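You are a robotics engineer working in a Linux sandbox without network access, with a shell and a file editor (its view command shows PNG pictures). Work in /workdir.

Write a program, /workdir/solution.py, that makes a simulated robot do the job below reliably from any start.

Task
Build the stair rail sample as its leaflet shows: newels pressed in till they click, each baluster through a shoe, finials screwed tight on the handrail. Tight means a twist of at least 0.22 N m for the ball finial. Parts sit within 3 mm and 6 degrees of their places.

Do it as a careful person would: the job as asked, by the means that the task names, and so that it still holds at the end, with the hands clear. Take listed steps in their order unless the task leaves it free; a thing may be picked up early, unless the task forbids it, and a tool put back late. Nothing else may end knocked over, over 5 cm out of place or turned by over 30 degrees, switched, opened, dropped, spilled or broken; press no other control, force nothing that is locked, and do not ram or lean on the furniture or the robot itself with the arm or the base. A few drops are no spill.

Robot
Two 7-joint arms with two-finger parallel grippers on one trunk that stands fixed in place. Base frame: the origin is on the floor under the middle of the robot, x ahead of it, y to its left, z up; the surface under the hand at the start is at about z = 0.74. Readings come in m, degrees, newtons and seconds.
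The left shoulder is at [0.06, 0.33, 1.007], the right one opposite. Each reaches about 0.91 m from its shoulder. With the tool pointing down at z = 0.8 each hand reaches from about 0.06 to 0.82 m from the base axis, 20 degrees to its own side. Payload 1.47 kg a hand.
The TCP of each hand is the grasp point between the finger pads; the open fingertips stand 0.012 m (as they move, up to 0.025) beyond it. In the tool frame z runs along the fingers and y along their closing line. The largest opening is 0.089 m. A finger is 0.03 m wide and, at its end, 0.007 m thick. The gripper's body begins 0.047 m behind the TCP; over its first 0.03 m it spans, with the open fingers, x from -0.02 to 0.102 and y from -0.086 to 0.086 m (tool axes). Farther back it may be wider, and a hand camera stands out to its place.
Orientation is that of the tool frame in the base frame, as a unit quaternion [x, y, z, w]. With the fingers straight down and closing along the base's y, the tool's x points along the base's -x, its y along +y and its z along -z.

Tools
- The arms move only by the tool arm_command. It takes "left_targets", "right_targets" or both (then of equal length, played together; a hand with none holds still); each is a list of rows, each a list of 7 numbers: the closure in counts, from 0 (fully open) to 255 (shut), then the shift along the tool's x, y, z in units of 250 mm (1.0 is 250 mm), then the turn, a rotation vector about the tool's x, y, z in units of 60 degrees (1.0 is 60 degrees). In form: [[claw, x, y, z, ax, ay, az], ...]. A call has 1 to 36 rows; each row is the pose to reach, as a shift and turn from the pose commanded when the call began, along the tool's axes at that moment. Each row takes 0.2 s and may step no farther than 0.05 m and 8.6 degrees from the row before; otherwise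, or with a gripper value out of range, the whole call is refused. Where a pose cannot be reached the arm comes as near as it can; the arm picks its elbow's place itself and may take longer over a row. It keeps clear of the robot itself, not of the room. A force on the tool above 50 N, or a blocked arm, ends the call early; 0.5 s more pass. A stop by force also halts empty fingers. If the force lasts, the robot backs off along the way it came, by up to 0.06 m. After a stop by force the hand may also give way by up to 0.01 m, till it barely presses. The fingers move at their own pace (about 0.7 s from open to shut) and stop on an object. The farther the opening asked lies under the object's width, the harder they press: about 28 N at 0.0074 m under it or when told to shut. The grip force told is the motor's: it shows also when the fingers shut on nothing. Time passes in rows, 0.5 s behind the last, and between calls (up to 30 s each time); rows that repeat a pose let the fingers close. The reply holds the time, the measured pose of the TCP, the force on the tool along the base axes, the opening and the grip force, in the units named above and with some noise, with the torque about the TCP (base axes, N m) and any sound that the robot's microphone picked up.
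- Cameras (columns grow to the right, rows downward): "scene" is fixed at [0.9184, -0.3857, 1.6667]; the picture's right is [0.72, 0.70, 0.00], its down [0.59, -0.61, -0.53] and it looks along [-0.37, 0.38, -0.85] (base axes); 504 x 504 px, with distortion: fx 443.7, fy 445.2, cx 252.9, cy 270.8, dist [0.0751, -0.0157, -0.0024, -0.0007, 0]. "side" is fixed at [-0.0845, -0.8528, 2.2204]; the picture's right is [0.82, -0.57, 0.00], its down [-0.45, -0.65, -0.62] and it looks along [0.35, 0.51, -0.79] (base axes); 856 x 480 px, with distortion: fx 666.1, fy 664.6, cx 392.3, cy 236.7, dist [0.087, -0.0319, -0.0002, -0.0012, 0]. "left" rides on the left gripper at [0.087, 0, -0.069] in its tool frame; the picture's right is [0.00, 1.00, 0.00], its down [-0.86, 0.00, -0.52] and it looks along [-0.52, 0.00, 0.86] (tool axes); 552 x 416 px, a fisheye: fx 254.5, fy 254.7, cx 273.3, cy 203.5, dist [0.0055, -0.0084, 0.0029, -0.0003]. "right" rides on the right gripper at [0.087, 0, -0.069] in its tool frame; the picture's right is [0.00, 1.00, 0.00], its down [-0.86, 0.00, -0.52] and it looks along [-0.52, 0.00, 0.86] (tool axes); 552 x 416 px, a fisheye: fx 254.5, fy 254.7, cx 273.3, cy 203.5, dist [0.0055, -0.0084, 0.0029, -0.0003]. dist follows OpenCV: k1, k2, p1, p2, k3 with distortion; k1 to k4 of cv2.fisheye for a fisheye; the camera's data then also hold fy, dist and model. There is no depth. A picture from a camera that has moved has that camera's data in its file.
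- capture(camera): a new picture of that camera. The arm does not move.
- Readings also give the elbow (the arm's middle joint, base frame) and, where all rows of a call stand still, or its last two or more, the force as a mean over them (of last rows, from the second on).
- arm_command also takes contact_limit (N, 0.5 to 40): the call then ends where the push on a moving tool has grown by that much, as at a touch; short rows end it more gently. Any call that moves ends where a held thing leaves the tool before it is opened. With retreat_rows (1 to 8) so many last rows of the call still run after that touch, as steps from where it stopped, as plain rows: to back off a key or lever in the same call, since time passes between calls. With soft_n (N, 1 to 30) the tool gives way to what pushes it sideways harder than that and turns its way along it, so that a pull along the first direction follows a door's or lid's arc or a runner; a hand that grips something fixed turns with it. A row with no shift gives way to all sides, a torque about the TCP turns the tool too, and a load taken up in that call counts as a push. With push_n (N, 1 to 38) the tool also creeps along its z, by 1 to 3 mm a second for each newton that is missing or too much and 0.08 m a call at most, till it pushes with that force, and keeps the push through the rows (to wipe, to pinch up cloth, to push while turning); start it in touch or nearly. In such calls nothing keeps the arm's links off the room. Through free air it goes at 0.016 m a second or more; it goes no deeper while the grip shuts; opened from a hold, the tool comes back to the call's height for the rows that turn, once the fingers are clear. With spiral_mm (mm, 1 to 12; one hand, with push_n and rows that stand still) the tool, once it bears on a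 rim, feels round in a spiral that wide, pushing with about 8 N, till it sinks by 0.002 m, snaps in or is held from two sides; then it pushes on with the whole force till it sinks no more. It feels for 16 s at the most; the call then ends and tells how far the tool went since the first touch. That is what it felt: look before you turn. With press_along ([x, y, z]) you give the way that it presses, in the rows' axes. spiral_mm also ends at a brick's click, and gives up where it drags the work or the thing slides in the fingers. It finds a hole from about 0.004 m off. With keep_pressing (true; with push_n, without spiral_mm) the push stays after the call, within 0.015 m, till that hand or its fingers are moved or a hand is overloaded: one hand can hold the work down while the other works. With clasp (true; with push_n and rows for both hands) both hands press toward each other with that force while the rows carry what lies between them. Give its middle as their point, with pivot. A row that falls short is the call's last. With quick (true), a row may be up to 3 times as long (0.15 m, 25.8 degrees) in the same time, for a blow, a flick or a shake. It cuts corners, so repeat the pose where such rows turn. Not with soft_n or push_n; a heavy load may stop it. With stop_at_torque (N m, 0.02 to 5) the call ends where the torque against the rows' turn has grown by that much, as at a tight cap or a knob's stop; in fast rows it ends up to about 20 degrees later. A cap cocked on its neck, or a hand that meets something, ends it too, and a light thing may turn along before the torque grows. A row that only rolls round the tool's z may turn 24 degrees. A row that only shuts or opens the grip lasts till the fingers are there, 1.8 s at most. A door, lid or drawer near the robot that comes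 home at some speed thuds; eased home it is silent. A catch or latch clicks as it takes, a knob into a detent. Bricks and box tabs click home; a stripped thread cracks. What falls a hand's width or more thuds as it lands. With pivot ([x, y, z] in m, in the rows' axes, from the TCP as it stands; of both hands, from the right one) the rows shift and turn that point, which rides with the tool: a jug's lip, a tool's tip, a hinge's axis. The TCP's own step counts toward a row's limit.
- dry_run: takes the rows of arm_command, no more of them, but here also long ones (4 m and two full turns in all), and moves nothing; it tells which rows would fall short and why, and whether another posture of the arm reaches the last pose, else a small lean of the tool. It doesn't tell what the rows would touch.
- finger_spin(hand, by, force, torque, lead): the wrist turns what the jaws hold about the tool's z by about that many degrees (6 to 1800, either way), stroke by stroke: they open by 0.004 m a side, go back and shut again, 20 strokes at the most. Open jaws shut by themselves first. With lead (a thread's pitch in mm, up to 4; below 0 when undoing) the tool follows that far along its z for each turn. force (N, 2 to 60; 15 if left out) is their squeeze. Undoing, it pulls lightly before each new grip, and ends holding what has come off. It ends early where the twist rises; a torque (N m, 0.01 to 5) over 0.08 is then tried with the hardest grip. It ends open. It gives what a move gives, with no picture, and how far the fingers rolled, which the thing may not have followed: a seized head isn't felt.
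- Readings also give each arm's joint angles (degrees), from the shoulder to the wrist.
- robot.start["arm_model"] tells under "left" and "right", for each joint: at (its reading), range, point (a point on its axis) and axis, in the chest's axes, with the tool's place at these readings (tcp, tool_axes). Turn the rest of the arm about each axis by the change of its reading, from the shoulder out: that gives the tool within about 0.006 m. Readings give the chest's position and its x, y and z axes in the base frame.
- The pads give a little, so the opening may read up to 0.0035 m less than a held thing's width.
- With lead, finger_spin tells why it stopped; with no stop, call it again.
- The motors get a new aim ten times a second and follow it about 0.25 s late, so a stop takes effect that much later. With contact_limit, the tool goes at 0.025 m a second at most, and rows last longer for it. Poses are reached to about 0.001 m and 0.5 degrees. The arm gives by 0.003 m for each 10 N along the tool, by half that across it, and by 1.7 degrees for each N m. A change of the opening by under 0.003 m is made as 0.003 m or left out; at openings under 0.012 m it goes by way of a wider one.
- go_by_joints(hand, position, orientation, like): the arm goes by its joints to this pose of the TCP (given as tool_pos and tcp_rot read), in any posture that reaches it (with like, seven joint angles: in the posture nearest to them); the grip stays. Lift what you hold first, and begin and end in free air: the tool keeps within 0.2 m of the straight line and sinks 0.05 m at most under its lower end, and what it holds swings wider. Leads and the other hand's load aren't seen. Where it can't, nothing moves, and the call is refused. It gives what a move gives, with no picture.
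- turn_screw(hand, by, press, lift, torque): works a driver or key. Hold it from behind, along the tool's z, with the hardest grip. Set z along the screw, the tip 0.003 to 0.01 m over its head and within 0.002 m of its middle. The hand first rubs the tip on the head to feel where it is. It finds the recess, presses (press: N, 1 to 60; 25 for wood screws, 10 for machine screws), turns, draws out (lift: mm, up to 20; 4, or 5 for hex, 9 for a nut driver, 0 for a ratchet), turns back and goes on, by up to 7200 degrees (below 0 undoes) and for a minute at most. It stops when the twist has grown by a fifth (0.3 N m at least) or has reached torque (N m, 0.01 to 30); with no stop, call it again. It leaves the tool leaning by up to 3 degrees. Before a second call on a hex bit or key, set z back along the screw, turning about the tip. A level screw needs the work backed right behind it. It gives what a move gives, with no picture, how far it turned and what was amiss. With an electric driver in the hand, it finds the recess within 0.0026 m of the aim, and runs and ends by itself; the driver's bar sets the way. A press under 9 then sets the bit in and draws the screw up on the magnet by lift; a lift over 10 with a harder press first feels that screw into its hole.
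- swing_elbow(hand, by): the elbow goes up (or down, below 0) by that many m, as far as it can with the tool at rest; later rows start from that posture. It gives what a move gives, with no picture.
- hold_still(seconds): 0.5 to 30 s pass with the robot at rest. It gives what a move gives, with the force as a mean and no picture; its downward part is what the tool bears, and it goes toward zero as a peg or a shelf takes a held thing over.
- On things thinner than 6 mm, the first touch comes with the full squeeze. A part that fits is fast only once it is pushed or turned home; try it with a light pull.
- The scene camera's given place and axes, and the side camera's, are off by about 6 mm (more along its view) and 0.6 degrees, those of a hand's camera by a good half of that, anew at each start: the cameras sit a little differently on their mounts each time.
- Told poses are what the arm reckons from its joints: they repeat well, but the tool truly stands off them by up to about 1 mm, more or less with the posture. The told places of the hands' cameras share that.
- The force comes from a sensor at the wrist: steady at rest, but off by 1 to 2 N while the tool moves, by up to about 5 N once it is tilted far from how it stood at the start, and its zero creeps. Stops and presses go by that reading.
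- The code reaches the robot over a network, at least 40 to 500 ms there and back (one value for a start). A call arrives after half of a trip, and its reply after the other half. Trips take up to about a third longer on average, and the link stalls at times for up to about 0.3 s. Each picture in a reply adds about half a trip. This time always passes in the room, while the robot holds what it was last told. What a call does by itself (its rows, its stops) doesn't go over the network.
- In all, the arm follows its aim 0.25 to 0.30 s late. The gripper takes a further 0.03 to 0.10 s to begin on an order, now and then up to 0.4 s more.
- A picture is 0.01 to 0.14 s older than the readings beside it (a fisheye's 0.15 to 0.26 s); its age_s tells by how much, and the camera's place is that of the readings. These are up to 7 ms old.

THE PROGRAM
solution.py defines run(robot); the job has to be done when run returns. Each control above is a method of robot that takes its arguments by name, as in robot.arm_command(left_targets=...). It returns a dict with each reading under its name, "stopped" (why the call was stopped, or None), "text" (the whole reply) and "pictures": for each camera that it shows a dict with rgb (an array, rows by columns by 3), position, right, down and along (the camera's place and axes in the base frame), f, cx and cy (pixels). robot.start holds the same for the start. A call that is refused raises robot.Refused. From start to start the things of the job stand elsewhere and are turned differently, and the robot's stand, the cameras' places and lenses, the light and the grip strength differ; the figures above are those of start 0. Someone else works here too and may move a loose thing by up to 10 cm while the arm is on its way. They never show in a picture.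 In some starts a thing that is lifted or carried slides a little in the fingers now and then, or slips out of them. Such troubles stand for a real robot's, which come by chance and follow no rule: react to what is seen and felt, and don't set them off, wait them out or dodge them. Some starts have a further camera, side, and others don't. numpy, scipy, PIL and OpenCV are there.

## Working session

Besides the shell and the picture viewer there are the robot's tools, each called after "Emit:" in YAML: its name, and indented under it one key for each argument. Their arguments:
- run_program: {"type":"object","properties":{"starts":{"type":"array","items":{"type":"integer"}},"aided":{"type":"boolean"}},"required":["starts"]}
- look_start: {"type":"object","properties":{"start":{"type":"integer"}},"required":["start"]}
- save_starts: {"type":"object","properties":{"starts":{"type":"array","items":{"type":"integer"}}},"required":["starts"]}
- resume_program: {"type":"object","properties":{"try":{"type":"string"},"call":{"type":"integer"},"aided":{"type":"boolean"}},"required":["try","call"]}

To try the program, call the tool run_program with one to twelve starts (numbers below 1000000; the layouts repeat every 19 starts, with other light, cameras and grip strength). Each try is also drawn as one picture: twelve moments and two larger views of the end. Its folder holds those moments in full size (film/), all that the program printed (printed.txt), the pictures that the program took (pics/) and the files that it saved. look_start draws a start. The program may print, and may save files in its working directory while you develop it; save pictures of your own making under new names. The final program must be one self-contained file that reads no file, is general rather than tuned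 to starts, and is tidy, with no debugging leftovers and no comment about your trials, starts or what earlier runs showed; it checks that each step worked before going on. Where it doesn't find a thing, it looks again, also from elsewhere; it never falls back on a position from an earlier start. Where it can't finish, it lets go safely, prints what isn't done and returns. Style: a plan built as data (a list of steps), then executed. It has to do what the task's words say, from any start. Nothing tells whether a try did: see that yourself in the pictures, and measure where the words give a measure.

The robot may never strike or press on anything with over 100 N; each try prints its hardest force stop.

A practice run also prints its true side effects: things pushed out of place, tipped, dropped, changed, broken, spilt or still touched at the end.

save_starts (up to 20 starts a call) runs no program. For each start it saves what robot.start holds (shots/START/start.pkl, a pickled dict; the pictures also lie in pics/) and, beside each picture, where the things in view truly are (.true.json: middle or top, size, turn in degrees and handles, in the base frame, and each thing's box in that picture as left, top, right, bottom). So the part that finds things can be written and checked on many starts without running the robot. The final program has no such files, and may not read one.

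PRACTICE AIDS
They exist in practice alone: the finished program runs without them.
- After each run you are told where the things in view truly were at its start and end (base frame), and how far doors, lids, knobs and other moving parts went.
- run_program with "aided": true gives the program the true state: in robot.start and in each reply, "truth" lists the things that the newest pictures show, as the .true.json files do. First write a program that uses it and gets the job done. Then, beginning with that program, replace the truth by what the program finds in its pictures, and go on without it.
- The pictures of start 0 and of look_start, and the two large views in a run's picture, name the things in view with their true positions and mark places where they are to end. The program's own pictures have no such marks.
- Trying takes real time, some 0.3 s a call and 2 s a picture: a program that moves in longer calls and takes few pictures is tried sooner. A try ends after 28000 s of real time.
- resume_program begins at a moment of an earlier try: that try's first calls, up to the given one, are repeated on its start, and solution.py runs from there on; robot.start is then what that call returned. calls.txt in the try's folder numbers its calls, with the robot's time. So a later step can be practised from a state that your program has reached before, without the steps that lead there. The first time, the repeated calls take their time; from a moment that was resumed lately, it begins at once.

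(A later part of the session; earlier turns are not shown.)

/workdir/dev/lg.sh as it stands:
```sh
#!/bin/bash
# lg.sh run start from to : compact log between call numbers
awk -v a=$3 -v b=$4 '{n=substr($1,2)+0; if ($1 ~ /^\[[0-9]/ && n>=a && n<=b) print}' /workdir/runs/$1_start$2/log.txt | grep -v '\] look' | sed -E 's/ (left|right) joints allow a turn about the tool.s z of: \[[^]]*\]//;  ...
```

Emit:
run_program:
  starts: [1,4,5,7,9,14,2,11]
  aided: true

```text
start 1: the program ran to its end; ended at 119 s after 57 calls; force stops 0; side effects: sr newel0 is still touched; picture: runs/010_start1/film.png
truly, at the start (base frame, m): oak sample base middle [0.551, 0.058, 0.763], turned -91.0 degrees; oak shoe rail middle [0.676, 0.086, 0.748], turned -93.0 degrees; iron shoe middle [0.579, -0.354, 0.751], turned 69.0 degrees; twisted baluster middle [0.559, -0.246, 0.843], turned -98.0 degrees; iron shoe middle [0.758, -0.123, 0.751], turned 114.0 degrees; knuckle baluster middle [0.5, -0.238, 0.843], turned -98.0 degrees; iron shoe middle [0.407, -0.26, 0.751], turned -151.0 degrees; knuckle baluster middle [0.619, -0.254, 0.843], turned -98.0 degrees; iron shoe middle [0.764, -0.354, 0.751], turned 42.0 degrees; twisted baluster middle [0.678, -0.263, 0.843], turned -98.0 degrees; white newel skirt middle [0.594, 0.587, 0.753], turned -115.0 degrees; oak newel skirt middle [0.738, 0.505, 0.753], turned -15.0 degrees; oak handrail middle [0.445, 0.08, 0.76], turned -90.0 degrees; white newel middle [0.386, 0.328, 0.761], turned 83.0 degrees; oak newel middle [0.669, 0.27, 0.856], turned 134.0 degrees; ball finial middle [0.619, 0.464, 0.757], turned -61.0 degrees
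truly, at the end (base frame, m): oak sample base middle [0.551, 0.058, 0.763], turned -91.0 degrees; oak shoe rail middle [0.676, 0.086, 0.748], turned -93.0 degrees; iron shoe middle [0.579, -0.354, 0.751], turned 69.0 degrees; twisted baluster middle [0.559, -0.246, 0.843], turned -98.0 degrees; iron shoe middle [0.758, -0.123, 0.751], turned 114.0 degrees; knuckle baluster middle [0.5, -0.238, 0.843], turned -98.0 degrees; iron shoe middle [0.407, -0.26, 0.751], turned -151.0 degrees; knuckle baluster middle [0.619, -0.254, 0.843], turned -98.0 degrees; iron shoe middle [0.764, -0.354, 0.751], turned 42.0 degrees; twisted baluster middle [0.678, -0.263, 0.843], turned -98.0 degrees; white newel skirt middle [0.594, 0.587, 0.753], turned -115.0 degrees; oak newel skirt middle [0.738, 0.505, 0.753], turned -15.0 degrees; oak handrail middle [0.445, 0.08, 0.76], turned -90.0 degrees; white newel middle [0.57, 0.227, 0.902], turned 178.0 degrees; oak newel middle [0.669, 0.27, 0.856], turned 134.0 degrees; ball finial middle [0.619, 0.464, 0.757], turned -61.0 degrees
white newel: the white newel slipped out of the fingers
white newel: the base is not where it was
EXC Lost('the base is not where it was')

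start 4: the program ran to its end; ended at 941 s after 296 calls; force stops 0; side effects: none; picture: runs/010_start4/film.png
truly, at the start (base frame, m): oak sample base middle [0.518, -0.021, 0.763], turned -91.0 degrees; oak shoe rail middle [0.66, 0.0, 0.748], turned -100.0 degrees; iron shoe middle [0.681, -0.179, 0.751], turned -23.0 degrees; twisted baluster middle [0.521, -0.31, 0.843], turned -95.0 degrees; iron shoe middle [0.377, -0.26, 0.751], turned -39.0 degrees; knuckle baluster middle [0.461, -0.305, 0.843], turned -95.0 degrees; iron shoe middle [0.458, -0.397, 0.751], turned 159.0 degrees; knuckle baluster middle [0.581, -0.315, 0.843], turned -95.0 degrees; iron shoe middle [0.736, -0.319, 0.751], turned -98.0 degrees; twisted baluster middle [0.641, -0.319, 0.843], turned -95.0 degrees; white newel skirt middle [0.388, 0.268, 0.753], turned 56.0 degrees; oak newel skirt middle [0.477, 0.438, 0.753], turned 100.0 degrees; oak handrail middle [0.405, -0.021, 0.76], turned -88.0 degrees; white newel middle [0.563, 0.372, 0.856], turned 174.0 degrees; oak newel middle [0.705, 0.291, 0.761], turned -97.0 degrees; ball finial middle [0.64, 0.349, 0.757], turned -147.0 degrees
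truly, at the end (base frame, m): oak sample base middle [0.518, -0.021, 0.763], turned -91.0 degrees; oak shoe rail middle [0.66, 0.0, 0.748], turned -100.0 degrees; iron shoe middle [0.681, -0.179, 0.751], turned -23.0 degrees; twisted baluster middle [0.521, -0.31, 0.843], turned -95.0 degrees; iron shoe middle [0.377, -0.26, 0.751], turned -39.0 degrees; knuckle baluster middle [0.461, -0.305, 0.843], turned -95.0 degrees; iron shoe middle [0.458, -0.397, 0.751], turned 159.0 degrees; knuckle baluster middle [0.581, -0.315, 0.843], turned -95.0 degrees; iron shoe middle [0.736, -0.319, 0.751], turned -98.0 degrees; twisted baluster middle [0.641, -0.319, 0.843], turned -95.0 degrees; white newel skirt middle [0.531, 0.148, 0.785], turned 0.0 degrees; oak newel skirt middle [0.523, -0.192, 0.785], turned 179.0 degrees; oak handrail middle [0.528, -0.021, 0.95], turned -92.0 degrees; white newel middle [0.532, 0.148, 0.867], turned 179.0 degrees; oak newel middle [0.523, -0.191, 0.867], turned 178.0 degrees; ball finial middle [0.532, 0.148, 0.996], turned 169.0 degrees

start 5: the program ran to its end; ended at 32 s after 17 calls; force stops 0; side effects: sr newel0 is still touched; picture: runs/010_start5/film.png
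truly, at the start (base frame, m): oak sample base middle [0.464, -0.095, 0.763], turned -87.0 degrees; oak shoe rail middle [0.578, -0.168, 0.748], turned -93.0 degrees; iron shoe middle [0.374, -0.475, 0.751], turned 91.0 degrees; twisted baluster middle [0.445, -0.372, 0.843], turned -85.0 degrees; iron shoe middle [0.516, -0.454, 0.751], turned 146.0 degrees; knuckle baluster middle [0.385, -0.378, 0.843], turned -85.0 degrees; iron shoe middle [0.47, -0.525, 0.751], turned 6.0 degrees; knuckle baluster middle [0.504, -0.367, 0.843], turned -85.0 degrees; iron shoe middle [0.594, -0.456, 0.751], turned 175.0 degrees; twisted baluster middle [0.564, -0.361, 0.843], turned -85.0 degrees; white newel skirt middle [0.7, 0.21, 0.753], turned -18.0 degrees; oak newel skirt middle [0.658, 0.385, 0.753], turned -53.0 degrees; oak handrail middle [0.334, -0.09, 0.76], turned 93.0 degrees; white newel middle [0.603, 0.113, 0.761], turned -105.0 degrees; oak newel middle [0.513, 0.334, 0.761], turned 142.0 degrees; ball finial middle [0.386, 0.345, 0.757], turned 100.0 degrees
truly, at the end (base frame, m): oak sample base middle [0.464, -0.095, 0.763], turned -87.0 degrees; oak shoe rail middle [0.578, -0.168, 0.748], turned -93.0 degrees; iron shoe middle [0.374, -0.475, 0.751], turned 91.0 degrees; twisted baluster middle [0.445, -0.372, 0.843], turned -85.0 degrees; iron shoe middle [0.516, -0.454, 0.751], turned 146.0 degrees; knuckle baluster middle [0.385, -0.378, 0.843], turned -85.0 degrees; iron shoe middle [0.47, -0.525, 0.751], turned 6.0 degrees; knuckle baluster middle [0.504, -0.367, 0.843], turned -85.0 degrees; iron shoe middle [0.594, -0.456, 0.751], turned 175.0 degrees; twisted baluster middle [0.564, -0.361, 0.843], turned -85.0 degrees; white newel skirt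 middle [0.7, 0.21, 0.753], turned -18.0 degrees; oak newel skirt middle [0.658, 0.385, 0.753], turned -53.0 degrees; oak handrail middle [0.334, -0.09, 0.76], turned 93.0 degrees; white newel middle [0.464, 0.075, 0.903], turned -87.0 degrees; oak newel middle [0.513, 0.334, 0.761], turned 142.0 degrees; ball finial middle [0.386, 0.345, 0.757], turned 100.0 degrees
white newel: the base is not where it was
EXC Lost('the base is not where it was')

start 7: the program ran to its end; ended at 253 s after 157 calls; force stops 0; side effects: sr skirt1 is still touched; picture: runs/010_start7/film.png
truly, at the start (base frame, m): oak sample base middle [0.516, -0.02, 0.763], turned -90.0 degrees; oak shoe rail middle [0.673, -0.026, 0.748], turned -107.0 degrees; iron shoe middle [0.386, -0.443, 0.751], turned 35.0 degrees; twisted baluster middle [0.416, -0.318, 0.843], turned -79.0 degrees; iron shoe middle [0.728, -0.329, 0.751], turned -162.0 degrees; knuckle baluster middle [0.357, -0.33, 0.843], turned -79.0 degrees; iron shoe middle [0.638, -0.396, 0.751], turned -115.0 degrees; knuckle baluster middle [0.475, -0.307, 0.843], turned -79.0 degrees; iron shoe middle [0.679, -0.454, 0.751], turned 160.0 degrees; twisted baluster middle [0.533, -0.295, 0.843], turned -79.0 degrees; white newel skirt middle [0.483, 0.462, 0.753], turned -148.0 degrees; oak newel skirt middle [0.4, 0.31, 0.753], turned -99.0 degrees; oak handrail middle [0.33, 0.009, 0.76], turned -90.0 degrees; white newel middle [0.604, 0.375, 0.856], turned 170.0 degrees; oak newel middle [0.694, 0.259, 0.761], turned -92.0 degrees; ball finial middle [0.631, 0.166, 0.757], turned 61.0 degrees
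truly, at the end (base frame, m): oak sample base middle [0.516, -0.02, 0.763], turned -90.0 degrees; oak shoe rail middle [0.673, -0.026, 0.748], turned -107.0 degrees; iron shoe middle [0.386, -0.443, 0.751], turned 35.0 degrees; twisted baluster middle [0.416, -0.318, 0.843], turned -79.0 degrees; iron shoe middle [0.728, -0.329, 0.751], turned -162.0 degrees; knuckle baluster middle [0.357, -0.33, 0.843], turned -79.0 degrees; iron shoe middle [0.638, -0.396, 0.751], turned -115.0 degrees; knuckle baluster middle [0.475, -0.307, 0.843], turned -79.0 degrees; iron shoe middle [0.679, -0.454, 0.751], turned 160.0 degrees; twisted baluster middle [0.533, -0.295, 0.843], turned -79.0 degrees; white newel skirt middle [0.526, 0.15, 0.785], turned 90.0 degrees; oak newel skirt middle [0.526, -0.194, 1.008], turned -90.0 degrees; oak handrail middle [0.33, 0.009, 0.76], turned -90.0 degrees; white newel middle [0.525, 0.15, 0.867], turned 90.0 degrees; oak newel middle [0.525, -0.19, 0.867], turned -180.0 degrees; ball finial middle [0.631, 0.166, 0.757], turned 61.0 degrees
oak skirt: the oak skirt does not go in
EXC Trouble('the oak skirt does not go in')

start 9: the program ran to its end; ended at 560 s after 326 calls; force stops 0; side effects: none; picture: runs/010_start9/film.png
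truly, at the start (base frame, m): oak sample base middle [0.504, 0.094, 0.763], turned -90.0 degrees; oak shoe rail middle [0.635, 0.08, 0.748], turned -90.0 degrees; iron shoe middle [0.688, -0.233, 0.751], turned -100.0 degrees; twisted baluster middle [0.489, -0.218, 0.843], turned -92.0 degrees; iron shoe middle [0.461, -0.332, 0.751], turned 48.0 degrees; knuckle baluster middle [0.429, -0.216, 0.843], turned -92.0 degrees; iron shoe middle [0.36, -0.276, 0.751], turned 106.0 degrees; knuckle baluster middle [0.548, -0.22, 0.843], turned -92.0 degrees; iron shoe middle [0.693, -0.054, 0.751], turned 81.0 degrees; twisted baluster middle [0.608, -0.222, 0.843], turned -92.0 degrees; white newel skirt middle [0.426, 0.363, 0.753], turned 23.0 degrees; oak newel skirt middle [0.632, 0.268, 0.753], turned -113.0 degrees; oak handrail middle [0.391, 0.078, 0.76], turned -92.0 degrees; white newel middle [0.716, 0.386, 0.761], turned 142.0 degrees; oak newel middle [0.695, 0.522, 0.761], turned -178.0 degrees; ball finial middle [0.334, 0.337, 0.757], turned -174.0 degrees
truly, at the end (base frame, m): oak sample base middle [0.504, 0.093, 0.763], turned -90.0 degrees; oak shoe rail middle [0.635, 0.08, 0.748], turned -90.0 degrees; iron shoe middle [0.688, -0.233, 0.751], turned -100.0 degrees; twisted baluster middle [0.489, -0.218, 0.843], turned -92.0 degrees; iron shoe middle [0.461, -0.332, 0.751], turned 48.0 degrees; knuckle baluster middle [0.429, -0.216, 0.843], turned -92.0 degrees; iron shoe middle [0.36, -0.276, 0.751], turned 106.0 degrees; knuckle baluster middle [0.548, -0.22, 0.843], turned -92.0 degrees; iron shoe middle [0.693, -0.054, 0.751], turned 81.0 degrees; twisted baluster middle [0.608, -0.222, 0.843], turned -92.0 degrees; white newel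 skirt middle [0.512, 0.264, 0.785], turned -179.0 degrees; oak newel skirt middle [0.514, -0.077, 0.785], turned 0.0 degrees; oak handrail middle [0.391, 0.078, 0.76], turned -92.0 degrees; white newel middle [0.512, 0.263, 0.867], turned 91.0 degrees; oak newel middle [0.514, -0.077, 0.867], turned -180.0 degrees; ball finial middle [0.334, 0.337, 0.757], turned -174.0 degrees
handrail: the handrail is not where it was
handrail: no way to move the handrail
handrail: no way to move the handrail
handrail: no way to move the handrail
handrail: no way to move the handrail
handrail: no way to move the handrail
handrail: no way to move the handrail
handrail: no way to move the handrail
EXC Trouble('it failed too often')

start 14: the program ran to its end; ended at 40 s after 20 calls; force stops 0; side effects: sr newel0 is still touched; picture: runs/010_start14/film.png
truly, at the start (base frame, m): oak sample base middle [0.471, -0.027, 0.763], turned 88.0 degrees; oak shoe rail middle [0.596, -0.033, 0.748], turned 89.0 degrees; iron shoe middle [0.768, -0.429, 0.751], turned 27.0 degrees; twisted baluster middle [0.454, -0.348, 0.843], turned -76.0 degrees; iron shoe middle [0.302, -0.369, 0.751], turned 16.0 degrees; knuckle baluster middle [0.396, -0.362, 0.843], turned -76.0 degrees; iron shoe middle [0.69, -0.327, 0.751], turned -172.0 degrees; knuckle baluster middle [0.512, -0.334, 0.843], turned -76.0 degrees; iron shoe middle [0.573, -0.512, 0.751], turned -6.0 degrees; twisted baluster middle [0.571, -0.32, 0.843], turned -76.0 degrees; white newel skirt middle [0.292, 0.343, 0.753], turned -98.0 degrees; oak newel skirt middle [0.572, 0.401, 0.753], turned -72.0 degrees; oak handrail middle [0.307, 0.035, 0.76], turned -93.0 degrees; white newel middle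 [0.678, 0.338, 0.761], turned 78.0 degrees; oak newel middle [0.375, 0.28, 0.761], turned 93.0 degrees; ball finial middle [0.47, 0.409, 0.757], turned -24.0 degrees
truly, at the end (base frame, m): oak sample base middle [0.471, -0.027, 0.763], turned 88.0 degrees; oak shoe rail middle [0.596, -0.033, 0.748], turned 89.0 degrees; iron shoe middle [0.768, -0.429, 0.751], turned 27.0 degrees; twisted baluster middle [0.454, -0.348, 0.843], turned -76.0 degrees; iron shoe middle [0.302, -0.369, 0.751], turned 16.0 degrees; knuckle baluster middle [0.396, -0.362, 0.843], turned -76.0 degrees; iron shoe middle [0.69, -0.327, 0.751], turned -172.0 degrees; knuckle baluster middle [0.512, -0.334, 0.843], turned -76.0 degrees; iron shoe middle [0.573, -0.512, 0.751], turned -6.0 degrees; twisted baluster middle [0.571, -0.32, 0.843], turned -76.0 degrees; white newel skirt middle [0.292, 0.343, 0.753], turned -98.0 degrees; oak newel skirt middle [0.572, 0.401, 0.753], turned -72.0 degrees; oak handrail middle [0.307, 0.035, 0.76], turned -93.0 degrees; white newel middle [0.456, -0.198, 0.904], turned 88.0 degrees; oak newel middle [0.375, 0.28, 0.761], turned 93.0 degrees; ball finial middle [0.47, 0.409, 0.757], turned -24.0 degrees
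white newel: the base is not where it was
EXC Lost('the base is not where it was')

start 2: the program ran to its end; ended at 501 s after 328 calls; force stops 0; side effects: none; picture: runs/010_start2/film.png
truly, at the start (base frame, m): oak sample base middle [0.564, -0.032, 0.763], turned -87.0 degrees; oak shoe rail middle [0.704, -0.126, 0.748], turned 94.0 degrees; iron shoe middle [0.57, -0.488, 0.751], turned 150.0 degrees; twisted baluster middle [0.501, -0.349, 0.843], turned -73.0 degrees; iron shoe middle [0.683, -0.484, 0.751], turned 176.0 degrees; knuckle baluster middle [0.444, -0.367, 0.843], turned -73.0 degrees; iron shoe middle [0.868, -0.358, 0.751], turned -161.0 degrees; knuckle baluster middle [0.559, -0.332, 0.843], turned -73.0 degrees; iron shoe middle [0.475, -0.458, 0.751], turned -141.0 degrees; twisted baluster middle [0.616, -0.315, 0.843], turned -73.0 degrees; white newel skirt middle [0.788, 0.393, 0.753], turned -44.0 degrees; oak newel skirt middle [0.631, 0.457, 0.753], turned -161.0 degrees; oak handrail middle [0.442, -0.014, 0.76], turned -88.0 degrees; white newel middle [0.709, 0.164, 0.856], turned -93.0 degrees; oak newel middle [0.607, 0.34, 0.856], turned -111.0 degrees; ball finial middle [0.44, 0.298, 0.757], turned 26.0 degrees
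truly, at the end (base frame, m): oak sample base middle [0.564, -0.032, 0.763], turned -87.0 degrees; oak shoe rail middle [0.704, -0.126, 0.748], turned 94.0 degrees; iron shoe middle [0.57, -0.488, 0.751], turned 150.0 degrees; twisted baluster middle [0.501, -0.349, 0.843], turned -73.0 degrees; iron shoe middle [0.683, -0.484, 0.751], turned 176.0 degrees; knuckle baluster middle [0.444, -0.367, 0.843], turned -73.0 degrees; iron shoe middle [0.868, -0.358, 0.751], turned -161.0 degrees; knuckle baluster middle [0.559, -0.332, 0.843], turned -73.0 degrees; iron shoe middle [0.475, -0.458, 0.751], turned -141.0 degrees; twisted baluster middle [0.616, -0.315, 0.843], turned -73.0 degrees; white newel skirt middle [0.788, 0.393, 0.753], turned -44.0 degrees; oak newel skirt middle [0.631, 0.457, 0.753], turned -161.0 degrees; oak handrail middle [0.442, -0.014, 0.76], turned -88.0 degrees; white newel middle [0.564, 0.138, 0.867], turned -88.0 degrees; oak newel middle [0.581, -0.202, 0.867], turned -88.0 degrees; ball finial middle [0.44, 0.298, 0.757], turned 26.0 degrees
white skirt: the white skirt is not where it was
white skirt: the white skirt is not where it was
white skirt: the white skirt is not where it was
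white skirt: the white skirt is not where it was
white skirt: the white skirt is not where it was
white skirt: the white skirt is not where it was
white skirt: the white skirt is not where it was
white skirt: the white skirt is not where it was
EXC Trouble('it failed too often')

start 11: the program ran to its end; ended at 33 s after 19 calls; force stops 0; side effects: sr newel0 is still touched; picture: runs/010_start11/film.png
truly, at the start (base frame, m): oak sample base middle [0.436, 0.091, 0.763], turned -89.0 degrees; oak shoe rail middle [0.6, 0.065, 0.748], turned -92.0 degrees; iron shoe middle [0.319, -0.227, 0.751], turned 128.0 degrees; twisted baluster middle [0.471, -0.228, 0.843], turned -71.0 degrees; iron shoe middle [0.602, -0.362, 0.751], turned -70.0 degrees; knuckle baluster middle [0.415, -0.248, 0.843], turned -71.0 degrees; iron shoe middle [0.376, -0.387, 0.751], turned 156.0 degrees; knuckle baluster middle [0.528, -0.209, 0.843], turned -71.0 degrees; iron shoe middle [0.604, -0.11, 0.751], turned 118.0 degrees; twisted baluster middle [0.585, -0.19, 0.843], turned -71.0 degrees; white newel skirt middle [0.702, 0.501, 0.753], turned 143.0 degrees; oak newel skirt middle [0.54, 0.54, 0.753], turned 16.0 degrees; oak handrail middle [0.327, 0.055, 0.76], turned 89.0 degrees; white newel middle [0.497, 0.443, 0.761], turned -11.0 degrees; oak newel middle [0.574, 0.287, 0.856], turned -20.0 degrees; ball finial middle [0.674, 0.369, 0.757], turned -91.0 degrees
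truly, at the end (base frame, m): oak sample base middle [0.436, 0.091, 0.763], turned -89.0 degrees; oak shoe rail middle [0.6, 0.065, 0.748], turned -92.0 degrees; iron shoe middle [0.319, -0.227, 0.751], turned 128.0 degrees; twisted baluster middle [0.471, -0.228, 0.843], turned -71.0 degrees; iron shoe middle [0.602, -0.362, 0.751], turned -70.0 degrees; knuckle baluster middle [0.415, -0.248, 0.843], turned -71.0 degrees; iron shoe middle [0.376, -0.387, 0.751], turned 156.0 degrees; knuckle baluster middle [0.528, -0.209, 0.843], turned -71.0 degrees; iron shoe middle [0.604, -0.11, 0.751], turned 118.0 degrees; twisted baluster middle [0.585, -0.19, 0.843], turned -71.0 degrees; white newel skirt middle [0.702, 0.501, 0.753], turned 143.0 degrees; oak newel skirt middle [0.54, 0.54, 0.753], turned 16.0 degrees; oak handrail middle [0.327, 0.055, 0.76], turned 89.0 degrees; white newel middle [0.442, 0.259, 0.903], turned -90.0 degrees; oak newel middle [0.574, 0.287, 0.856], turned -20.0 degrees; ball finial middle [0.674, 0.369, 0.757], turned -91.0 degrees
white newel: the base is not where it was
EXC Lost('the base is not where it was')
```

```bash
cd /workdir; cat v/ra.txt | cut -c1-420; dev/lg.sh 010 4 0 36 230
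```

```text
1 sim 707 legs 90 cpu 98 sra:l0,0(1.6) ssh:l0,0(0.9) ssh:r0,0(0.8) ssh:r0,0(0.9) ssh:r5,5(1.0) tba:r15,15(1.5) kba:r5,5(1.4) kba:r0,0(1.4) tba:r0,0(1.3) wne:r10,-80(3.2) one:l-35,-35(2.5) wsk:l-40,-40(3.4) osk:l-40,-40(3.8) hha:r0,0(1.3) ffi*:l-33,55(2.4 25s) ffi:l0,0(1.5) ffi*:l43,-45(2.8 41s) ffi:r0,0(1.6)
3 sim 712 legs 95 cpu 90 sra:l0,0(1.3) ssh:r-5,-5(1.0) ssh:r-5,-5(1.0) ssh:r0,0(1.1) ssh:r10,10(2.1) tba:r10,10(1.4) kba:r0,0(1.3) kba:l0,0(1.4) tba:r0,0(1.3) wne:l-35,-35(1.7) one:l-30,60(5.9) wsk:l-40,-40(3.2) osk:l-40,-40(3.6) hha:r0,0(1.2) ffi*:l-33,55(2.6 30s) ffi:l0,0(1.6) ffi*:r48,-40(2.6 24s) ffi:r0,0(1.7)
5 sim 706 legs 92 cpu 113 sra:r0,0(1.4) ssh:r0,0(1.0) ssh:r-5,-5(1.0) ssh:r-5,-5(1.1) ssh:r-10,-10(1.8) tba:r0,0(1.3) kba:r-5,-5(1.4) kba:r-25,-25(1.4) tba:r-25,-25(1.4) wne:l5,-85(2.8) one:l-30,60(2.4) wsk:l-40,-40(3.2) osk:l-40,-40(3.6) hha:l0,0(1.2) ffi*:r48,-40(2.7 39s) ffi:r0,0(1.6) ffi*:r-28,60(2.7 36s) ffi:r0,0(1.6)
finial: no way to move the finial
   finial no way to move the finial
6 sim 635 legs 78 cpu 304 sra:r0,0(1.3) ssh:r0,0(0.8) ssh:r0,0(0.9) ssh:l0,0(0.8) ssh:r-10,-10(1.2) tba:r0,0(1.3) kba:r0,0(1.3) kba:r-5,-5(1.4) tba:r0,0(1.3) wne:l-35,-35(1.9) one:l5,-85(2.9) wsk:l-40,-40(3.1) osk:l-40,-40(3.6) hha:r0,0(1.1) ffi*:l-33,55(2.5 147s) ffi:l0,0(1.6)
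finial: no way to move the finial
   finial no way to move the finial
finial: no way to move the finial
   finial no way to move the finial
7 sim 575 legs 70 cpu 453 sra:r0,0(1.4) ssh:r0,0(0.8) ssh:r0,0(0.8) ssh:r0,0(0.8) ssh:r-15,-15(1.9) tba:r0,0(1.4) kba:r-10,-10(1.4) kba:l10,10(1.5) tba:r-25,-25(1.5) wne:l-30,-30(1.9) one:l50,-40(3.0) wsk:l-40,-40(3.2) osk:l-40,-40(3.7) hha:r-5,-5(1.3)
shoe: no way to move the shoe
   shoe no way to move the shoe
shoe: no way to move the shoe
   shoe no way to move the shoe
finial: no way to move the finial
   finial no way to move the finial
finial: no way to move the finial
   finial no way to move the finial
8 sim 517 legs 64 cpu 371 sra:r5,5(1.5) ssh:l0,0(0.8) ssh:r-5,-5(1.1) tba:r15,15(1.5) kba:r5,5(1.3) kba:r0,0(1.3) tba:r0,0(1.3) wne:l10,-80(2.5) one:r30,-60(2.1 6s) wsk:l-40,-40(3.3) osk:l-40,-40(3.5) hha:r0,0(2.1)
10 sim 719 legs 97 cpu 81 sra:l0,0(1.3) ssh:r0,0(0.9) ssh:r0,0(0.9) ssh:r0,0(1.0) ssh:r-5,-5(1.4) tba:r0,0(1.3) kba:r0,0(1.3) kba:l5,5(1.4) tba:r-10,-10(1.4) wne:l-30,-30(2.0) one:l10,-80(2.4) wsk:l-40,-40(3.2) osk:l-40,-40(3.3) hha:r0,0(1.2) ffi*:l-28,60(2.5 28s) ffi:l0,0(1.6) ffi*:l53,-35(4.3 21s) ffi:r0,0(1.6)
11 sim 721 legs 98 cpu 110 sra:r0,0(1.3) ssh:r0,0(0.8) ssh:r0,0(0.9) ssh:l0,0(0.8) ssh:r-15,-15(2.0) tba:r0,0(1.3) kba:r0,0(1.3) kba:l0,0(1.4) tba:r-10,-10(1.4) wne:l-10,80(3.9) one:l-30,-30(2.0 6s) wsk:l-40,-40(3.3) osk:l-40,-40(3.5) hha:r0,0(1.2) ffi*:l-33,55(2.6 28s) ffi:l0,0(1.6) ffi*:r48,-40(2.7 41s) ffi:r0,0(1.6)
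finial: no way to move the finial
   finial no way to move the finial
15 sim 659 legs 89 cpu 222 sra:r0,0(1.3) ssh:r0,0(0.8) ssh:r-5,-5(1.1) ssh:r-10,-10(1.7) ssh:l15,15(1.8) tba:r0,0(1.3) kba:r-5,-5(1.4) kba:l5,5(1.4) tba:r-25,-25(1.4) wne:l-40,50(2.4) one:l-35,-35(2.0) wsk:l-40,-40(3.3) osk:l-40,-40(3.5) hha:l-5,-5(1.3) ffi*:r43,-45(2.8 109s) ffi:l0,0(1.6)
17 sim 710 legs 94 cpu 78 sra:r0,0(1.3) ssh:r0,0(0.9) ssh:l0,0(0.9) ssh:r0,0(1.0) ssh:r-5,-5(1.3) tba:r0,0(1.3) kba:r0,0(1.3) kba:r-5,-5(1.4) tba:r0,0(1.3) wne:l0,-90(2.4) one:l10,-80(2.5) wsk:l-40,-40(3.2) osk:l-40,-40(3.3) hha:l0,0(1.2) ffi*:l-33,55(2.3 23s) ffi:l0,0(1.6) ffi*:r-28,60(2.9 20s) ffi:r0,0(1.7)
18 sim 708 legs 92 cpu 93 sra:r0,0(1.3) ssh:r0,0(0.8) ssh:l0,0(0.9) ssh:r0,0(0.9) ssh:r-10,-10(1.5) tba:r5,5(1.4) kba:r0,0(1.3) kba:l0,0(1.4) tba:r0,0(1.4) wne:l-35,-35(1.7) one:l-40,50(2.9) wsk:l-40,-40(3.1) osk:l-40,-40(3.3) hha:r0,0(1.2) ffi*:l-33,55(2.5 33s) ffi:l0,0(1.6) ffi*:l-33,55(2.6 25s) ffi:l0,0(1.6)
[0 0s] #### choose white newel -170 left lean -30 -30 cost 1.8 
[0 0s] == build_in white newel
[1 6s] go_ r dJ1 J[-34 -35 -1 126 -1 89 -34] p [299.7 -500.1 1100.1] F [0.3, -0.1, -0.1] w 0.0888 
[2 7s] arm l 1r c106 d[0. 0. 0.] a0.0 p [385.6 69.7 1076.9] F [-0.3, 0.1, -0.3] w 0.0522 
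[3 11s] go_ l dJ1 J[-1 54 -2 35 -4 121 -10] p [612.7 367. 969.4] F [-0.4, 0.7, 0.2] w 0.0522 
[5 12s] fit white newel moved [-0.81 -0.14 -0. ] 0.6deg share 0.54 vs truth [-0.83 0.38 0.5 ] yaw -0.2 tilt 0.0/0
[6 14s] arm l 1r c106 d[-0.13 0.15 0.26] a0.6 p [612.7 366.8 969.2] F [-0.3, 0.5, -0.1] w 0.0522 
[7 19s] arm l 18r c106 d[-0. 0. 70.] a0.0 {'contact_limit': 8} p [577.7 369.9 908.6] F [-0.4, 0.6, 0.2] w 0.0522 
[9 20s] fit white newel moved [0.26 -0.24 0. ] 0.0deg share 0.53 vs truth [-0.57 0.15 0.5 ] yaw -0.2 tilt 0.0/0
[10 22s] arm l 1r c255 d[0. 0. 0.] a0.0 p [577.9 370. 908.4] F [-0.2, 0.6, 0.1] w 0.0422 
[12 24s] fit white newel moved [0.1 -0.42 0. ] 0.4deg share 0.50 vs truth [-0.47 -0.28 0.5 ] yaw -0.6 tilt 0.0/0
[13 26s] arm l 3r c255 d[-12.64 -0.05 -21.49] a0.0 p [577.2 370.1 932.5] F [-0.8, 0.7, -2.5] w 0.0422 
[14 27s] go_ l dJ0 J[-1 39 -1 61 -4 110 -9] p [577.4 369. 971.2] F [-0.4, 0.7, -2.0] w 0.0422 
[15 29s] go_ l dJ3 J[13 34 4 63 5 112 14] p [540.4 170.5 1002.5] F [0.2, 0.4, -2.2] w 0.0422 
[16 30s] go_ l dJ0 J[17 37 0 66 8 106 15] p [546.3 147.2 954.9] F [-1.0, 0.4, -2.0] w 0.0422 
[18 32s] fit white newel moved [0.52 -0.02 0.58] 0.3deg share 0.67 vs truth [0.09 -0.31 0.29] yaw -0.0 tilt 0.4/0
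[18 32s] fit white newel moved [0.64 -0.01 0.62] 0.4deg share 0.67 vs truth [0.21 -0.3 0.32] yaw -0.0 tilt 0.5/0
[18 32s] fit base moved [0.2 0.73 0. ] 0.1deg share 0.71 vs truth [-0.84 -0.25 0.5 ] yaw -0.5 tilt 0.0/0
[18 32s] == leave left
[19 34s] arm l 1r c255 d[-0.73 -1.36 0.42] a0.5 p [545.8 148.1 955. ] F [-0.7, 0.5, -1.9] w 0.0422 
[20 35s] arm l 3r c255 d[5.61 -0.04 9.82] a0.0 {'contact_limit': 6} p [545.8 147.9 943.4] F [-0.7, 0.7, -2.0] w 0.0422 
[21 39s] arm l 16r c255 d[14.88 -0.1 26.05] a0.0 {'contact_limit': 6} p [546.5 148. 919.5] F [-0.5, 0.2, 0.1] w 0.0422 STOP touch@16
[22 41s] arm l 1r c106 d[0. 0. 0.] a0.0 p [545.3 147.9 919.6] F [-0.2, 0.3, 0.2] w 0.0514 
[23 43s] arm l 8r c106 d[0. -0. -70.] a0.0 p [580.3 147.6 980.2] F [-0.9, 0.7, 0.2] w 0.0514 
[25 45s] fit white newel moved [0.98 0.2 1.74] 0.1deg share 0.63 vs truth [-0.45 0.66 0.24] yaw -0.4 tilt 0.0/0
[25 45s] == press white newel left
[26 47s] arm l 1r c215 d[0. 0. 0.] a0.0 p [580.2 147.5 980.2] F [-0.8, 0.8, 0.3] w 0.0137 
[27 49s] go_ l dJ1 J[21 10 -1 92 0 78 18] p [558.6 154.3 1041. ] F [-0.2, 0.0, 0.2] w 0.0137 
[28 51s] go_ l dJ1 J[22 5 0 102 0 73 20] p [530.3 147.5 1019.6] F [-0.1, 0.0, 0.2] w 0.0137 
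[30 52s] fit white newel moved [-0.35 -0.07 0. ] 0.7deg share 0.56 vs truth [-1.78 0.38 -1.5 ] yaw 0.2 tilt 0.0/0
[31 54s] arm l 1r c215 d[-0.02 0.09 0.24] a0.0 p [530.8 147.6 1020. ] F [0.0, 0.0, 0.0] w 0.0137 
[32 58s] arm l 15r c215 d[0. 0. 57.04] a0.0 {'contact_limit': 6} p [530.8 147.7 962.1] F [-0.3, 0.0, 0.4] w 0.0137 
[33 60s] arm l 6r c215 d[0. 0. 11.] a0.0 {'contact_limit': 5} p [531.7 147.4 956.5] F [-0.2, 0.0, 1.0] w 0.0137 STOP touch@6
[34 66s] arm l 23r c215 d[0. 0. 22.11] a0.0 {'contact_limit': 40} p [531.6 147.2 955.2] F [-10.2, 4.1, 32.7] M [0.28, 0.63, -0.02] w 0.0144 heard: snap
[35 68s] arm l 9r c215 d[0. 0. -85.04] a0.0 p [530.3 148.1 1019.4] F [0.0, 0.2, 0.0] w 0.0137 
```

```bash
cd /workdir; grep -h -E "contact_limit': 40|heard" runs/010_start*/log.txt | sed -E 's/ (left|right) joints allow.*\]//' | cut -c1-260; dev/lg.sh 010 4 76 135 210 | grep -v "go_"
```

```text
[35 59s] arm l 23r c215 d[ 0.   0.  22.7] a0.0 {'contact_limit': 40} p [564.4 136.8 955.7] F [-10.2, 4.9, 31.5] M [0.18, 0.65, 0.0] w 0.0141  heard: snap
[76 124s] arm r 18r c215 d[ 0.  0. 17.] a0.0 {'contact_limit': 40} p [ 580.5 -202.   954.8] F [-9.2, -1.8, 27.5] M [-0.21, 0.58, 0.0] w 0.0141  heard: snap
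[34 66s] arm l 23r c215 d[ 0.    0.   22.11] a0.0 {'contact_limit': 40} p [531.6 147.2 955.2] F [-10.2, 4.1, 32.7] M [0.28, 0.63, -0.02] w 0.0144  heard: snap
[73 142s] arm r 21r c215 d[ 0.    0.   20.54] a0.0 {'contact_limit': 40} p [ 521.1 -191.6  954.5] F [-13.9, -4.3, 31.9] M [-0.28, 0.61, 0.04] w 0.0144  heard: snap
[34 55s] arm l 22r c215 d[ 0.    0.   21.71] a0.0 {'contact_limit': 40} p [524.8 148.7 954.7] F [-12.1, 4.1, 31.7] M [0.24, 0.59, 0.02] w 0.0141  heard: snap
[74 118s] arm r 21r c215 d[ 0.    0.   20.34] a0.0 {'contact_limit': 40} p [ 525.1 -190.9  954.3] F [-11.3, -3.4, 30.9] M [-0.22, 0.61, 0.04] w 0.0148  heard: snap
[35 62s] arm l 22r c215 d[ 0.    0.   21.52] a0.0 {'contact_limit': 40} p [511.6 263.4 954.6] F [-12.6, 2.2, 33.8] M [0.16, 0.56, 0.01] w 0.0139  heard: snap
[73 128s] arm l 21r c215 d[ 0.    0.   20.93] a0.0 {'contact_limit': 40} p [513.6 -76.  954.5] F [-6.1, 7.1, 27.0] M [0.48, 0.44, 0.0] w 0.0137  heard: snap
[76 146s] fit oak newel moved [-0.62 0.72 -2.24] 0.2deg share 0.45 vs truth [-1.72 -1.51 -2.74] yaw 0.6 tilt 0.2/0
[76 146s] #### choose white skirt -170 right lean 0 0 cost 0.7 RELAY to [416.52 256.17 740. ]
[76 146s] == set_down white skirt
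[77 154s] arm r 1r c57 d[0. 0. 0.] a0.0 p [520.8 -192.1 1020. ] F [-0.1, 0.0, -0.2] w 0.0696 
[81 160s] fit white skirt moved [0.14 -2.95 0. ] 0.1deg share 0.56 vs truth [-0.41 -1.91 0. ] yaw -0.2 tilt 0.0/0
[82 163s] arm r 1r c57 d[-2.01 1.8 0.29] a0.1 p [386.4 266.5 834.1] F [0.1, 0.1, 0.1] w 0.0696 
[83 168s] arm r 18r c57 d[-0. 0. 70.] a0.0 {'contact_limit': 8} p [386.6 266.8 764.1] F [0.0, 0.1, 0.2] w 0.0696 
[85 169s] fit white skirt moved [0.44 0.33 0. ] 0.1deg share 0.50 vs truth [0.02 -1.58 0. ] yaw -0.1 tilt 0.0/0
[86 171s] arm r 1r c255 d[0. 0. 0.] a0.0 p [386.7 266.8 764.3] F [0.1, 0.2, 0.1] w 0.0588 
[88 173s] fit white skirt moved [0.54 -0.21 -0. ] 0.1deg share 0.48 vs truth [0.57 -1.79 -0. ] yaw -0.2 tilt 0.0/0
[89 175s] arm r 3r c255 d[-0.15 -0.15 -25.24] a0.0 p [386.6 266.2 788.7] F [0.2, 0.0, -0.2] w 0.0588 
[92 178s] fit white skirt moved [-0.63 -0.32 -0.67] 0.3deg share 0.48 vs truth [-0.76 -2.33 -0.4 ] yaw -0.4 tilt 0.2/0
[92 178s] fit white skirt moved [-0.7 -0.36 -0.71] 0.4deg share 0.48 vs truth [-0.82 -2.37 -0.44] yaw -0.4 tilt 0.3/0
[92 178s] == leave right
[93 180s] arm r 1r c255 d[0.3 -0.67 0. ] a0.1 p [415.3 256.9 789.5] F [0.0, 0.0, -0.2] w 0.0588 
[94 182s] arm r 5r c255 d[-0.02 0. 16.85] a0.0 {'contact_limit': 6} p [415.8 257.4 773. ] F [-0.1, 0.1, 0.1] w 0.0588 
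[95 184s] arm r 7r c255 d[-0.02 0. 12. ] a0.0 {'contact_limit': 6} p [416.4 258.1 764.3] F [-0.7, -1.3, 3.9] w 0.0588 
[96 185s] arm r 1r c57 d[0. 0. 0.] a0.0 p [415.6 257.3 760.7] F [0.3, 0.2, -0.1] w 0.0688 
[97 188s] arm r 7r c57 d[0. -0. -70.] a0.0 p [415.4 257.2 830.5] F [0.1, -0.1, -0.3] w 0.0688 
[97 188s] #### choose white skirt -170 right lean -40 -40 cost 3.7 
[97 188s] == build_in white skirt
[100 194s] fit white skirt moved [2.64 2.59 0. ] 0.4deg share 0.59 vs truth [1.16 -0.24 0. ] yaw -0.8 tilt 0.0/0
[101 196s] arm r 1r c57 d[-2.8 1.91 2.08] a0.4 p [360. 233.4 824.9] F [-0.1, 0.0, -0.6] w 0.0688 
[102 200s] arm r 18r c57 d[0. 0. 70.] a0.0 {'contact_limit': 8} p [401.2 252.1 771.6] F [-0.2, 0.2, -0.4] w 0.0688 
[104 202s] fit white skirt moved [0.26 0.35 0. ] 0.2deg share 0.38 vs truth [1.42 0.1 0. ] yaw -1.0 tilt 0.0/0
[105 204s] arm r 1r c255 d[0. 0. 0.] a0.0 p [401. 252. 771.6] F [-0.3, 0.0, -0.4] w 0.0592 
[107 206s] fit white skirt moved [0.03 1.11 0. ] 0.6deg share 0.25 vs truth [1.45 0.21 0. ] yaw -0.4 tilt 0.0/0
[108 208s] arm r 3r c255 d[-16.07 0.08 -18.6 ] a0.0 p [400.9 251.9 796.4] F [0.1, 0.1, -0.8] w 0.0592 
[113 215s] fit white skirt moved [-1.16 0.09 0.13] 0.5deg share 0.70 vs truth [0.03 -0.22 0.2 ] yaw 0.0 tilt 0.5/0
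[113 215s] fit white skirt moved [-0.91 0.08 -0.62] 1.9deg share 0.71 vs truth [0.28 -0.23 -0.56] yaw 0.0 tilt 1.8/0
[113 215s] fit base moved [0.79 -1.8 0. ] 0.1deg share 0.77 vs truth [0.6 -1.92 0.5 ] yaw -0.4 tilt 0.0/0
[113 215s] fit white newel moved [0.85 1.05 0. ] 0.5deg share 0.47 vs truth [0.11 -0.21 -0.5 ] yaw -0.1 tilt 0.0/0
[113 215s] == leave right
[114 217s] arm r 1r c255 d[-0.53 -1.91 0.45] a0.6 p [512.1 147.8 1026.1] F [-0.1, 0.0, -1.0] w 0.0592 
[115 219s] arm r 2r c255 d[5.02 -0.02 5.87] a0.0 {'contact_limit': 6} p [512.3 148.1 1018.8] F [0.1, 0.2, -0.6] w 0.0592 
[116 227s] arm r 36r c255 d[46.55 -0.14 54.45] a0.0 {'contact_limit': 6} p [512.4 148.1 947. ] F [-0.1, 0.3, -0.6] w 0.0592 
[117 235s] arm r 36r c255 d[46.55 -0.14 54.45] a0.0 {'contact_limit': 6} p [512.5 147.9 875.6] F [0.2, 0.5, -0.7] w 0.0592 
[118 241s] arm r 28r c255 d[36.21 -0.11 42.35] a0.0 {'contact_limit': 6} p [512.6 148.4 819.5] F [0.0, -0.1, -0.4] w 0.0592 
[119 243s] arm r 1r c57 d[0. 0. 0.] a0.0 p [512.6 148.5 819.6] F [0.0, 0.1, -0.3] w 0.0688 
[120 245s] arm r 7r c57 d[0. -0. -70.] a0.0 p [466.4 149.1 872.8] F [-0.1, 0.0, -0.3] w 0.0688 
[122 246s] fit white skirt moved [0.04 -0.34 -0.07] 1.7deg share 0.69 vs truth [0.15 -0.54 -0.07] yaw -1.4 tilt 1.6/0
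[122 246s] #### choose oak skirt 170 left lean -40 -40 cost 3.1 
[122 246s] == build_in oak skirt
[126 257s] arm l 1r c57 d[0. 0. 0.] a0.0 p [301.4 499.1 1099.9] F [-0.5, 0.2, 0.0] w 0.0696 
[129 261s] fit oak skirt moved [-1.55 -1.01 0. ] 0.0deg share 0.60 vs truth [-1.46 -0.21 0. ] yaw -0.4 tilt 0.0/0
[130 263s] arm l 1r c57 d[-1.52 0.71 1.2 ] a0.0 p [538.7 448. 824.5] F [-0.6, 0.9, 0.0] w 0.0696 
[131 268s] arm l 18r c57 d[-0. 0. 70.] a0.0 {'contact_limit': 8} p [493.8 440.4 770.6] F [-1.1, 0.6, -0.1] w 0.0696 
[133 269s] fit oak skirt moved [-0.4 -0.26 0. ] 0.1deg share 0.40 vs truth [-1.86 -0.46 0. ] yaw -0.5 tilt 0.0/0
[134 272s] arm l 1r c255 d[0. 0. 0.] a0.0 p [494.4 440.1 771.1] F [-0.9, 1.1, 0.4] w 0.0588 
```

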